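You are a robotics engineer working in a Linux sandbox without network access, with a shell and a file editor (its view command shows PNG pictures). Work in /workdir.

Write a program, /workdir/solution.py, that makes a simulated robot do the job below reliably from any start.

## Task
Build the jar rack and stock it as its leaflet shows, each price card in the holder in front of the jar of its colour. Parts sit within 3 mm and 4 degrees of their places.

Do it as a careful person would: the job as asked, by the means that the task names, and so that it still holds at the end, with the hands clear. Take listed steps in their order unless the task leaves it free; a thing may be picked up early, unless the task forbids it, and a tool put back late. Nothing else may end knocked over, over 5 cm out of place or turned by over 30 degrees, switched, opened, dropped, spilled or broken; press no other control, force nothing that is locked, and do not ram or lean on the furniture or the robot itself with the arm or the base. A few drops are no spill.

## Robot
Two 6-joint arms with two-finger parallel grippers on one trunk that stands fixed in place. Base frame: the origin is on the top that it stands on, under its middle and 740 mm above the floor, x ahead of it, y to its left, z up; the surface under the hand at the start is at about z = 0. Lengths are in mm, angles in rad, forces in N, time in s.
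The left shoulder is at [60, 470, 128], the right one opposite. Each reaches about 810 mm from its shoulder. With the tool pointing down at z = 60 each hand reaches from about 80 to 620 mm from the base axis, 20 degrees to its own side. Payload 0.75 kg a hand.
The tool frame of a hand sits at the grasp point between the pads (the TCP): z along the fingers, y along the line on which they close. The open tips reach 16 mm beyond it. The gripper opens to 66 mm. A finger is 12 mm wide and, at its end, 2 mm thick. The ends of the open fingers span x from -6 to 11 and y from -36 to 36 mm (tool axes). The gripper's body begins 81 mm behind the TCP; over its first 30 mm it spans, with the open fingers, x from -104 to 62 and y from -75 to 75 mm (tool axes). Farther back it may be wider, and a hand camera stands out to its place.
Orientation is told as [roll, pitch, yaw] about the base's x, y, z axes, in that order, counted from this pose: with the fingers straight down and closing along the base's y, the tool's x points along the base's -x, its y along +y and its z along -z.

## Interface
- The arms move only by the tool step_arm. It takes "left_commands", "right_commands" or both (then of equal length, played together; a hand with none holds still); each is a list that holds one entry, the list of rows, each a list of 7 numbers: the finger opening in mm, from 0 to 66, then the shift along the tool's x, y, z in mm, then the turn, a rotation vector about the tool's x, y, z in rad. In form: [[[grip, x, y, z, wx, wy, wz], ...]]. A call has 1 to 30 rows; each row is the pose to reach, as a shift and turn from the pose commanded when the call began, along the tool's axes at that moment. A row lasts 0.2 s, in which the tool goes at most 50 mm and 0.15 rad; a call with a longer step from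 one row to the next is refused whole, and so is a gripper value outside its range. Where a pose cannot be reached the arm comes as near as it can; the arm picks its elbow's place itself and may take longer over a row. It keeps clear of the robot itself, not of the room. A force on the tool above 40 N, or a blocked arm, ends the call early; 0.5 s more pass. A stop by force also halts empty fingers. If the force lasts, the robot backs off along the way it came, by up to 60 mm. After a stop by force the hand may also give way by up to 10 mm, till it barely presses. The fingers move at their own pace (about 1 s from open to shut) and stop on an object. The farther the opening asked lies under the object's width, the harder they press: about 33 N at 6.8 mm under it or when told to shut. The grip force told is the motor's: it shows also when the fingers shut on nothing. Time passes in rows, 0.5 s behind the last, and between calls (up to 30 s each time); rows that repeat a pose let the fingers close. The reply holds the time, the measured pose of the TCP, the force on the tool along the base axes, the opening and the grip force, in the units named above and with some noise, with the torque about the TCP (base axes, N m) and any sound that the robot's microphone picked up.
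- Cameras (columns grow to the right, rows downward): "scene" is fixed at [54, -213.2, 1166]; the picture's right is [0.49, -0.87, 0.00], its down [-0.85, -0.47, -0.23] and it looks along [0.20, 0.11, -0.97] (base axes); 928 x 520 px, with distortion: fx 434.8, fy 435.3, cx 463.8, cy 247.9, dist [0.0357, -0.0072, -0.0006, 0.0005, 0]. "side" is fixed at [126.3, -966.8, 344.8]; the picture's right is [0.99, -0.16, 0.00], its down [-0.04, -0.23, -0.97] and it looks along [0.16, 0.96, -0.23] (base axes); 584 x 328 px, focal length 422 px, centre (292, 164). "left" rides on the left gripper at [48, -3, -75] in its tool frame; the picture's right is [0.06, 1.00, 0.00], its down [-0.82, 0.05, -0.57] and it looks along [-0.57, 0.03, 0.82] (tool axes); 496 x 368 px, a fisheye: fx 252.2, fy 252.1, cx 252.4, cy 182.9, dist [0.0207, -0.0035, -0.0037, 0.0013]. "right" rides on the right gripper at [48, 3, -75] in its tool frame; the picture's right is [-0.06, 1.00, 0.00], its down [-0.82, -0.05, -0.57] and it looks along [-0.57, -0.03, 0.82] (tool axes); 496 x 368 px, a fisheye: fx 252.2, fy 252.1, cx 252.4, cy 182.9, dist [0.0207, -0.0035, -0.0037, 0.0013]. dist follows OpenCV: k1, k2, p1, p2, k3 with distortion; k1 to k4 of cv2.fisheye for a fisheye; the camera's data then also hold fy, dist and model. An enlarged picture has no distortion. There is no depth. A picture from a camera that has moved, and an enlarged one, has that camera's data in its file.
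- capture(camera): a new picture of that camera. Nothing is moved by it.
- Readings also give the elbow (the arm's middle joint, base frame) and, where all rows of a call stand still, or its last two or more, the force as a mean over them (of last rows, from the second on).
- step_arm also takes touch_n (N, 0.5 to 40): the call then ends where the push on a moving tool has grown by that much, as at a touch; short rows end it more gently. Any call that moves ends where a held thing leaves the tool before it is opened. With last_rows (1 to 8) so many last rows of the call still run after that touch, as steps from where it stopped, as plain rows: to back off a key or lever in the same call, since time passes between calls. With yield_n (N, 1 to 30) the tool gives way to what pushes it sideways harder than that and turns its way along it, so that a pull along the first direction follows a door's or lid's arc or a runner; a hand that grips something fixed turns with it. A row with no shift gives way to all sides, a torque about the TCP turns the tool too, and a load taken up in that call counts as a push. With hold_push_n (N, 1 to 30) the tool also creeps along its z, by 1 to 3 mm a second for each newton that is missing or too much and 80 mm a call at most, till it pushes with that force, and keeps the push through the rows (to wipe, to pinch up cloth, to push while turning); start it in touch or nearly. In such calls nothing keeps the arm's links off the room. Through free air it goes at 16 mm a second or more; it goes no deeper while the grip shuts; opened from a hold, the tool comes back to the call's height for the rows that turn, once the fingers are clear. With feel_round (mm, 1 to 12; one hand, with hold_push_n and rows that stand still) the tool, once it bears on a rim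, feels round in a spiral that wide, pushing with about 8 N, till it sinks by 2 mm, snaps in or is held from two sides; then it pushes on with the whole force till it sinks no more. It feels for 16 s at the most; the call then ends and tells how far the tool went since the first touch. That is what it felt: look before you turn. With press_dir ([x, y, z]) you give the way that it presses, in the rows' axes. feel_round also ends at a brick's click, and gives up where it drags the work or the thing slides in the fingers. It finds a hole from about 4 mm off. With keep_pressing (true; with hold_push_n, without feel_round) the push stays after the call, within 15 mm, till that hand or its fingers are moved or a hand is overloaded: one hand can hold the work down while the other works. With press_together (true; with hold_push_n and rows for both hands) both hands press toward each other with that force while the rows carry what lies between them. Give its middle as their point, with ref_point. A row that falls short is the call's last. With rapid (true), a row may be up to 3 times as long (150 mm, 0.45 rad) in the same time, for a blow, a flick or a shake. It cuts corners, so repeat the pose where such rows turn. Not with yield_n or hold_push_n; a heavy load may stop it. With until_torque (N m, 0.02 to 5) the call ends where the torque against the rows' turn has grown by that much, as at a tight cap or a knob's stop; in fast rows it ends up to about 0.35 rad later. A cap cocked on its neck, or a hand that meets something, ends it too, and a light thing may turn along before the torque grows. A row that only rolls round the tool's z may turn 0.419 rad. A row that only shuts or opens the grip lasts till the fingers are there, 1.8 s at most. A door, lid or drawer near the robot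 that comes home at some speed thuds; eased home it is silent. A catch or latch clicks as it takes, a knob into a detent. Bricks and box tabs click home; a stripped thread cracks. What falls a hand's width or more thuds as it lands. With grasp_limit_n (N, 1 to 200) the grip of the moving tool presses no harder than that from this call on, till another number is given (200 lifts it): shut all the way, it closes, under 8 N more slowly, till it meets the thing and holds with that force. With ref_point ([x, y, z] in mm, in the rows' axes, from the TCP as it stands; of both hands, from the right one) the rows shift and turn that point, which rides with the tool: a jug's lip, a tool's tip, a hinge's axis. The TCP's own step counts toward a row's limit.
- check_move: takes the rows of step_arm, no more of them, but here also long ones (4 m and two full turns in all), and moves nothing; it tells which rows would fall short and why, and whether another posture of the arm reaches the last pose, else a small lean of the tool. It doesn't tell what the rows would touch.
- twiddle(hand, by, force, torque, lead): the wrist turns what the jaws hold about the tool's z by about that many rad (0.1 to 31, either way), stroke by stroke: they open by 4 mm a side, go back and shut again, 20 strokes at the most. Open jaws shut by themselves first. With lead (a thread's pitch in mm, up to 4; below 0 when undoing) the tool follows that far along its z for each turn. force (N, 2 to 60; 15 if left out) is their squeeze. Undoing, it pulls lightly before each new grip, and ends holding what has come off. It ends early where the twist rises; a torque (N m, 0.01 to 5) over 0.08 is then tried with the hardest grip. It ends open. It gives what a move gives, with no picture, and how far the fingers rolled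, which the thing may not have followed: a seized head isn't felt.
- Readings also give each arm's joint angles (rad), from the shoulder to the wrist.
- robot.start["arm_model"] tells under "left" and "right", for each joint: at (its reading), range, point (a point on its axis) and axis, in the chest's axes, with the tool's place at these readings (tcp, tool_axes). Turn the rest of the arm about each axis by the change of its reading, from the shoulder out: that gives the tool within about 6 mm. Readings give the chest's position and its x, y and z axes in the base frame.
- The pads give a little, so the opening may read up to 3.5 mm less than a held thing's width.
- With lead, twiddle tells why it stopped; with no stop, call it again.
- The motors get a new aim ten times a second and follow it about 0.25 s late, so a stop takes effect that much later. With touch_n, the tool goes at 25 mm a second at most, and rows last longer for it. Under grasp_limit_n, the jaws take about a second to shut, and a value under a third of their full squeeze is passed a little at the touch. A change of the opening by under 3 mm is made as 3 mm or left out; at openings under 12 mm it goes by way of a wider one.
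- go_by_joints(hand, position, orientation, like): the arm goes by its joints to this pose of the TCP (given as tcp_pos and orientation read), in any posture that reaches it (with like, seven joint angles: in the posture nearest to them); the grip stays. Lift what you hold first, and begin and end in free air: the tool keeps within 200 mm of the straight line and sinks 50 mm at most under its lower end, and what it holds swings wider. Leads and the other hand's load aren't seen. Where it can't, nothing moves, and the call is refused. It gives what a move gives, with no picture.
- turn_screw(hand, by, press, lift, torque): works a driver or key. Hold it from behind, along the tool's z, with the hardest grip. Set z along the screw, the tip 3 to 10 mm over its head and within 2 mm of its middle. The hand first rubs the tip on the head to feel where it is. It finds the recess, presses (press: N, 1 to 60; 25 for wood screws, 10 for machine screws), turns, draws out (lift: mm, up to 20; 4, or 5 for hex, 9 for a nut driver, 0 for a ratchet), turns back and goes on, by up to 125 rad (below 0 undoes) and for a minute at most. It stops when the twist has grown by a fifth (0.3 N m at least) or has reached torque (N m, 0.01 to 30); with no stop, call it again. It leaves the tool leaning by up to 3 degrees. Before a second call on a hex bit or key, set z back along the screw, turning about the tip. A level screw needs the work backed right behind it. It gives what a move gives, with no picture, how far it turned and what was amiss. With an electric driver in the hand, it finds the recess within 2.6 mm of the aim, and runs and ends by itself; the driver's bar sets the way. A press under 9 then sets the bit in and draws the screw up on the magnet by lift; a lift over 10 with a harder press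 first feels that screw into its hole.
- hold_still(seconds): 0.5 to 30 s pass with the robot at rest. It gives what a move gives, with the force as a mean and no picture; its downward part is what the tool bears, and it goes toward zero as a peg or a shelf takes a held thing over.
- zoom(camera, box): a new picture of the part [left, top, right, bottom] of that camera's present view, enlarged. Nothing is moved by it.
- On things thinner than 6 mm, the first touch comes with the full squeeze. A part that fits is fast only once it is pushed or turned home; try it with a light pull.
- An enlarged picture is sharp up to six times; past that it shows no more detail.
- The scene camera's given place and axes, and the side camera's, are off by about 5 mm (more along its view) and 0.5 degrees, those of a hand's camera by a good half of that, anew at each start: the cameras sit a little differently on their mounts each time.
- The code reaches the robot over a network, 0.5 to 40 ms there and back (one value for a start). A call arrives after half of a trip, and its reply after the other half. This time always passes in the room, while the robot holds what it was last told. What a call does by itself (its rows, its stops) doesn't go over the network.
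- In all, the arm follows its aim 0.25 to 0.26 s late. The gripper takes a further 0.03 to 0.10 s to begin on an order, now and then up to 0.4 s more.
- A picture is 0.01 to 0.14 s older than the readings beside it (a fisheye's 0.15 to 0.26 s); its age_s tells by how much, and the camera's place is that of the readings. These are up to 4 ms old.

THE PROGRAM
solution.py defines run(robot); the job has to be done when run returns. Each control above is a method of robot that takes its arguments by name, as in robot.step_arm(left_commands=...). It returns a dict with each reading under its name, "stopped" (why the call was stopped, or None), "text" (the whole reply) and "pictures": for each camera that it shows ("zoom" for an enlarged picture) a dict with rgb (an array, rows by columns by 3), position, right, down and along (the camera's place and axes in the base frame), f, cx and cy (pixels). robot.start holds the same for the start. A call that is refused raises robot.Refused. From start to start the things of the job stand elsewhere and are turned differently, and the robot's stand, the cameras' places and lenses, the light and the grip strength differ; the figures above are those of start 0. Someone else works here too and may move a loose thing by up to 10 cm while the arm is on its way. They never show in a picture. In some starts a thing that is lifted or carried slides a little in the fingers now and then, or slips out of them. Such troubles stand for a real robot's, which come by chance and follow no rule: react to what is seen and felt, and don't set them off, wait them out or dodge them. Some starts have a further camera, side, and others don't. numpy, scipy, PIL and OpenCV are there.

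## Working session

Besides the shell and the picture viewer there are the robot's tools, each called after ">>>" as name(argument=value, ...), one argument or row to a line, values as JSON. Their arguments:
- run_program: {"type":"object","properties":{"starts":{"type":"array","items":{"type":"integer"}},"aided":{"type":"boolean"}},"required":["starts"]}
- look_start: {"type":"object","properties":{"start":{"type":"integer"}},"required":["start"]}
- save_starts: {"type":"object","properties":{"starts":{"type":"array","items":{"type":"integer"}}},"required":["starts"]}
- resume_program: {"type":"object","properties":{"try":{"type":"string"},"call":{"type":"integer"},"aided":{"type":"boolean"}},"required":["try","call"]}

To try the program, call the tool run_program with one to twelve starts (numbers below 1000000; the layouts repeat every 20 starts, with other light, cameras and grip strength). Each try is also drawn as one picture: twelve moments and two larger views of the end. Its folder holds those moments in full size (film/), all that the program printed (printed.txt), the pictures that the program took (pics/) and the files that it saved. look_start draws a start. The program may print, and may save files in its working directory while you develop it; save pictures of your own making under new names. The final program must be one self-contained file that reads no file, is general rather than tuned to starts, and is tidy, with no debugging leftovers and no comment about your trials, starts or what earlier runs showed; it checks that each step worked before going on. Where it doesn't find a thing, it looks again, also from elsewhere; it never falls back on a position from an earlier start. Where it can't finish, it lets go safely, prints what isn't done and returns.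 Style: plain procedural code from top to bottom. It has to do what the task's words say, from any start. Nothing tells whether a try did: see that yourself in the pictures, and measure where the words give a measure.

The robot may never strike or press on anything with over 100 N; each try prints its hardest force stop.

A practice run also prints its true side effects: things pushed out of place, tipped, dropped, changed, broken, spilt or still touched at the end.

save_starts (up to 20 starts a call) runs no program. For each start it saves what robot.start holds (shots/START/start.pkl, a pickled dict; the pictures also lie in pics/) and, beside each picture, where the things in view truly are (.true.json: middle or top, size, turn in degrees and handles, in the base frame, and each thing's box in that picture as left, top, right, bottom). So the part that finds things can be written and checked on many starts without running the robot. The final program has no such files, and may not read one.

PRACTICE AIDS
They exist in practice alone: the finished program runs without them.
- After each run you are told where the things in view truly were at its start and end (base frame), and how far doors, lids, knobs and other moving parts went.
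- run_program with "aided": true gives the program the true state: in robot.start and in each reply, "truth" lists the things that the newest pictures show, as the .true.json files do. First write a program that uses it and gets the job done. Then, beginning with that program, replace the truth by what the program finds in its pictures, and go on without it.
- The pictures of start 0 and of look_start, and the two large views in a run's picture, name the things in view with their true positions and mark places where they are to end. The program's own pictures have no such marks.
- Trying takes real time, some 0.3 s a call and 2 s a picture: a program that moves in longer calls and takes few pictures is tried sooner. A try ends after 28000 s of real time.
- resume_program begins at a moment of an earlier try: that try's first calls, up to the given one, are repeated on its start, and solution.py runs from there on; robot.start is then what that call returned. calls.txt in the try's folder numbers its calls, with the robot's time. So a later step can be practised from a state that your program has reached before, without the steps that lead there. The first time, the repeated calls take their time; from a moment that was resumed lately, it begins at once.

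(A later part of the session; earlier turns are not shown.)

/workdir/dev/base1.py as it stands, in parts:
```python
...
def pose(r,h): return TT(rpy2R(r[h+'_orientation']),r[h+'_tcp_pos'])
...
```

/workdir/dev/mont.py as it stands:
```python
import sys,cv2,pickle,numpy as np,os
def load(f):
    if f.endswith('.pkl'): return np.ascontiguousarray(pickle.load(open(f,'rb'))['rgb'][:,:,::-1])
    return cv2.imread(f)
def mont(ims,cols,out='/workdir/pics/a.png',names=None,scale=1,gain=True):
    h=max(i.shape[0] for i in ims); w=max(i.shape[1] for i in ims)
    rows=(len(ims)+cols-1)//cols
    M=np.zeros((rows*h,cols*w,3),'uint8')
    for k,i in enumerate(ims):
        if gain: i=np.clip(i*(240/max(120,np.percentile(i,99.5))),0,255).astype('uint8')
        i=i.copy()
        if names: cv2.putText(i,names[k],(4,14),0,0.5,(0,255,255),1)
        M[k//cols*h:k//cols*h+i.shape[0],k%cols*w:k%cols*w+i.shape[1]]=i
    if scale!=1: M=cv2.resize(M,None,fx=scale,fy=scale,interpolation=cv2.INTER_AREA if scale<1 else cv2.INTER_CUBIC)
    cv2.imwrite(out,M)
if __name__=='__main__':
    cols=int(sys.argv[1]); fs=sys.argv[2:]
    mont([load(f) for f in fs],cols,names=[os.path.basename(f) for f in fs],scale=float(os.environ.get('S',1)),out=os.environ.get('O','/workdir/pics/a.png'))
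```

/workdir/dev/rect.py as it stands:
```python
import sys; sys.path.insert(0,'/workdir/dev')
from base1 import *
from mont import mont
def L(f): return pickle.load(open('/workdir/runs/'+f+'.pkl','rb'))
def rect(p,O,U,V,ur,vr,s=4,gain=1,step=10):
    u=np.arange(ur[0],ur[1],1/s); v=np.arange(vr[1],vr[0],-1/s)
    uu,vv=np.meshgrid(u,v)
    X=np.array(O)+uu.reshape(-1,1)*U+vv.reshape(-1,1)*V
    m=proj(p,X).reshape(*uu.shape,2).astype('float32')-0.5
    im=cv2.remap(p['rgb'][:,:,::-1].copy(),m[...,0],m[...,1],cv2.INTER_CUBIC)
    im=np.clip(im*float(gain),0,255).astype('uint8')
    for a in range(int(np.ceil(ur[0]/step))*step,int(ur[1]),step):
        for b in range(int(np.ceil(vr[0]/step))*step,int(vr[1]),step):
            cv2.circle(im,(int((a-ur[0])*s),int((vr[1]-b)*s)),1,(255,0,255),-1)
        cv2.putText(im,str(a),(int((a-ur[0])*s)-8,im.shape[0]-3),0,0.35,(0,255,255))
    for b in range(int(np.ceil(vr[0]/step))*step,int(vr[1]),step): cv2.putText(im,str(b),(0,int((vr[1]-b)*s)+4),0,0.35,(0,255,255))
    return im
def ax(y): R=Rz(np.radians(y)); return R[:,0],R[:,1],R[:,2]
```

View /workdir/pics/a.png

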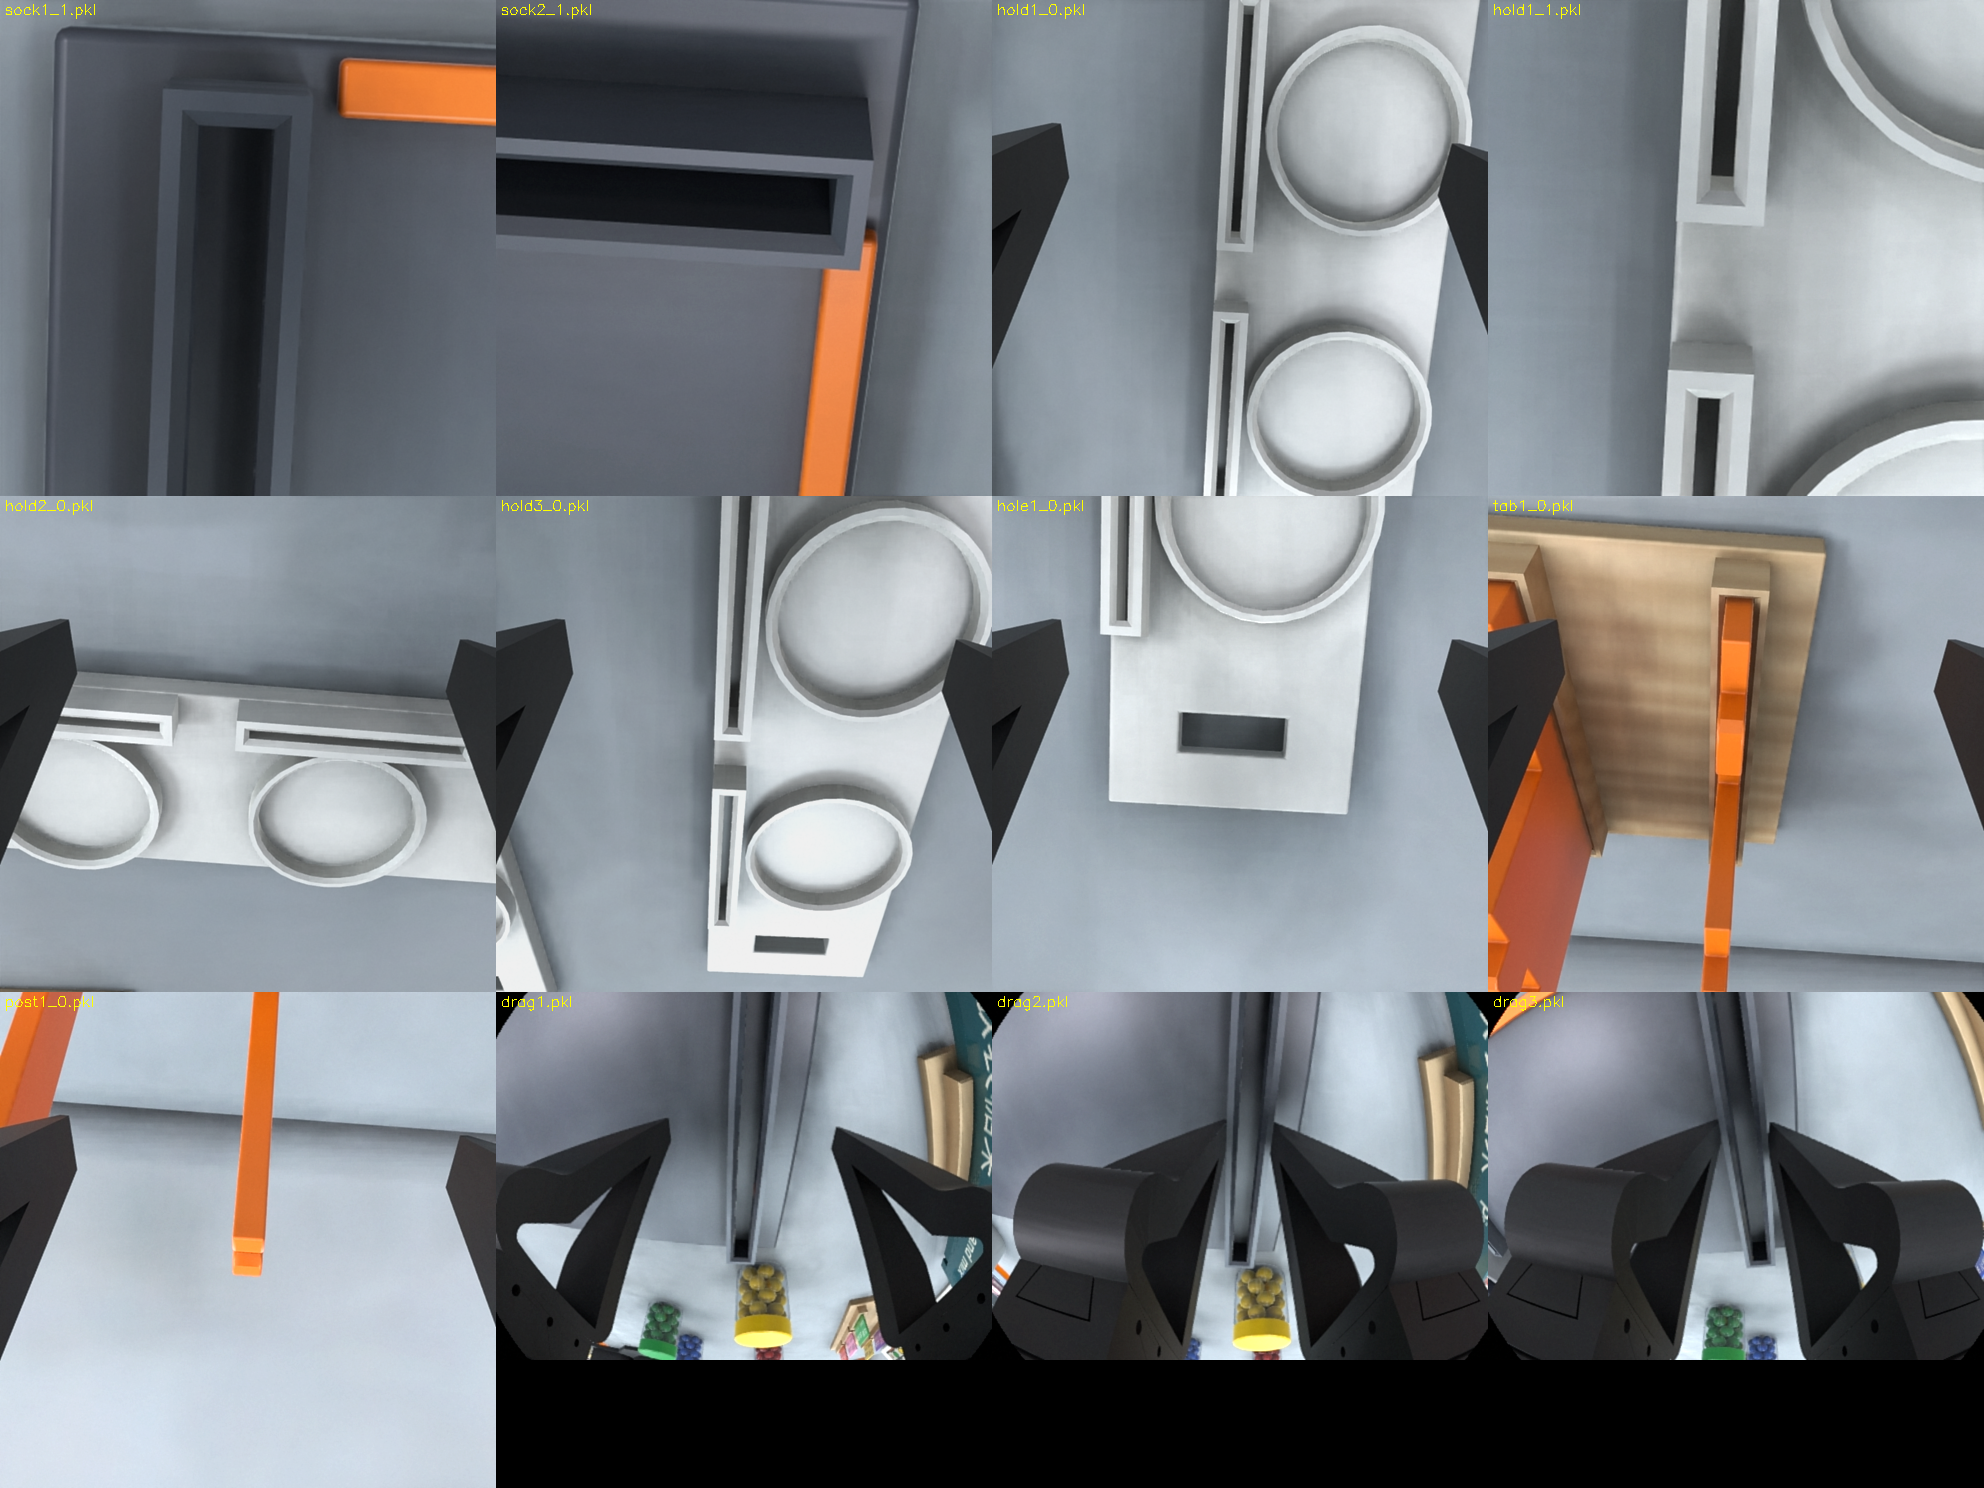

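View /workdir/pics/b.png

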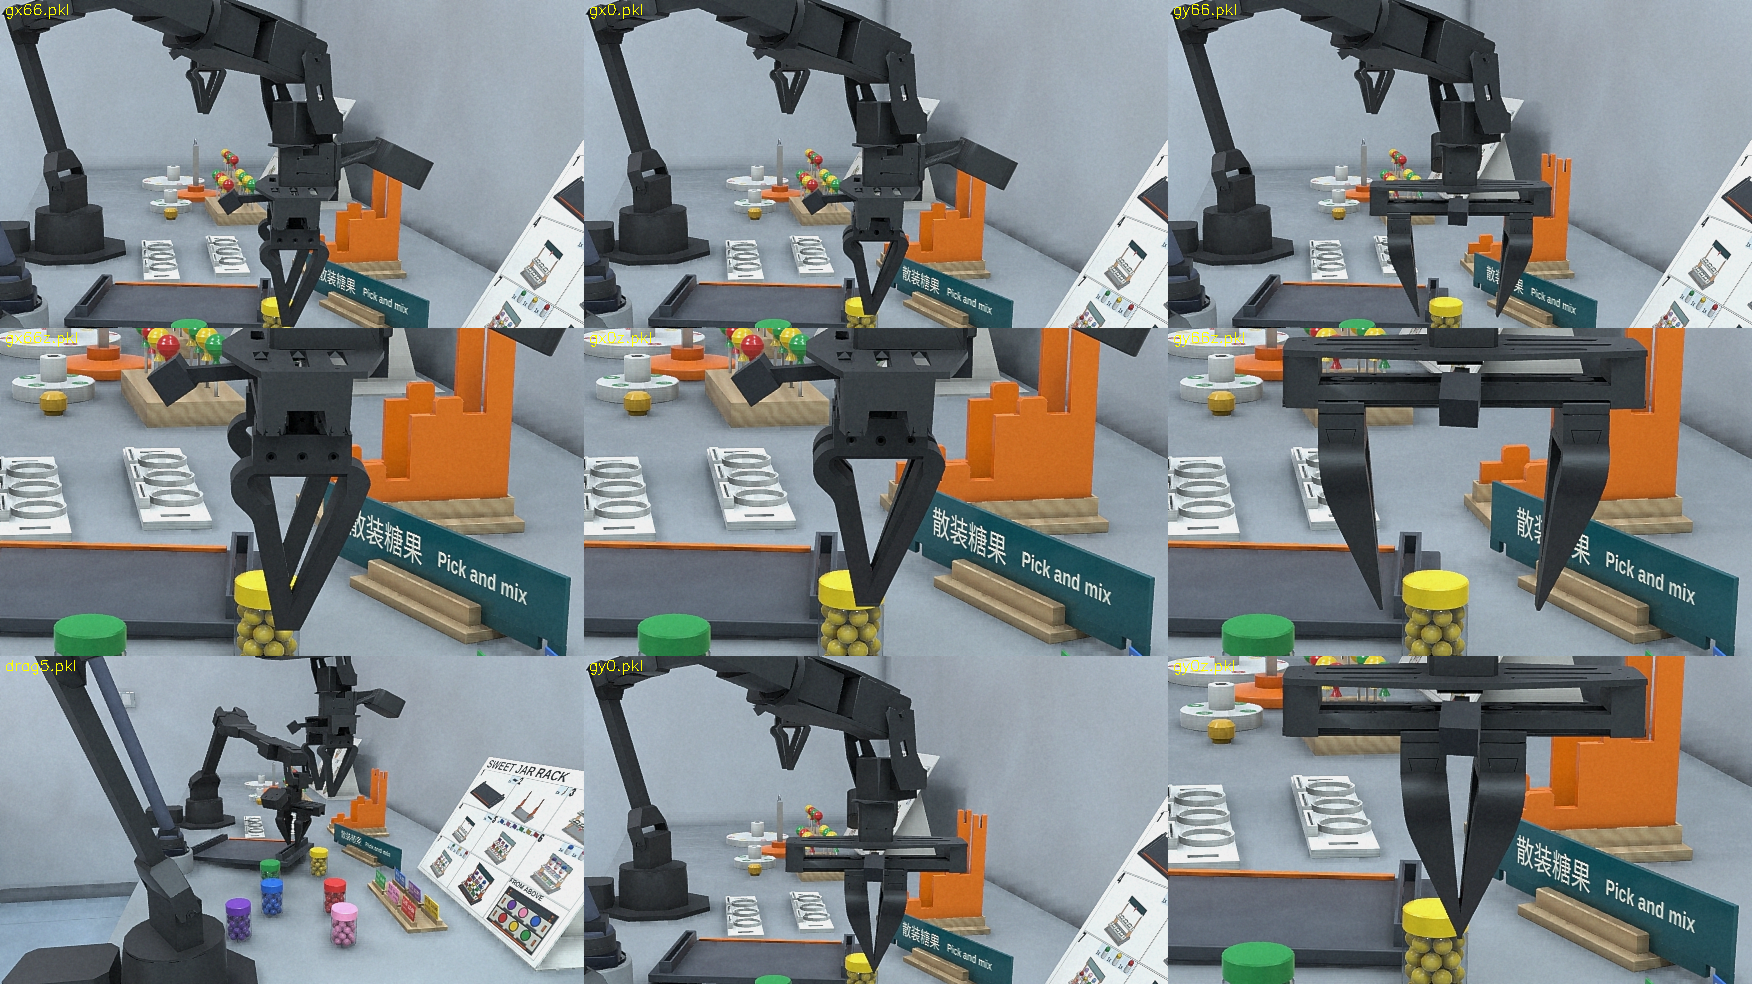

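```bash
cd /workdir; cat > /tmp/a.py <<'EOF'
import sys; sys.path.insert(0,'/workdir/dev')
from rect import *
ims=[]
for n,k in(('gx0',0),('gy0',1),('gy66',1)):
    p=L('006_start0/'+n); T=pose(p['read'],'right')
    ims.append(rect(p,T[:3,3],T[:3,k],-T[:3,2],(-140,90) if k==0 else (-100,100),(-30,270),3,1.8,20))
top=np.hstack(ims); ims=[]
for n,k in(('gx0z',0),('gy0z',1),('gy66z',1)):
    p=L('006_start0/'+n); T=pose(p['read'],'right')
    ims.append(rect(p,T[:3,3],T[:3,k],-T[:3,2],(-45,70) if k==0 else (-50,50),(-30,100),6,1.8,10))
cv2.imwrite('/workdir/pics/a.png',np.vstack([top,np.hstack(ims)]))
EOF
python3 /tmp/a.py; cd runs/006*; O=/workdir/pics/b.png python3 ../../dev/mont.py 4 fing0.pkl fing8.pkl fing41.pkl fing66.pkl fing0z.pkl fing8z.pkl fing41z.pkl fing66z.pkl
```

```text
(no output)
```

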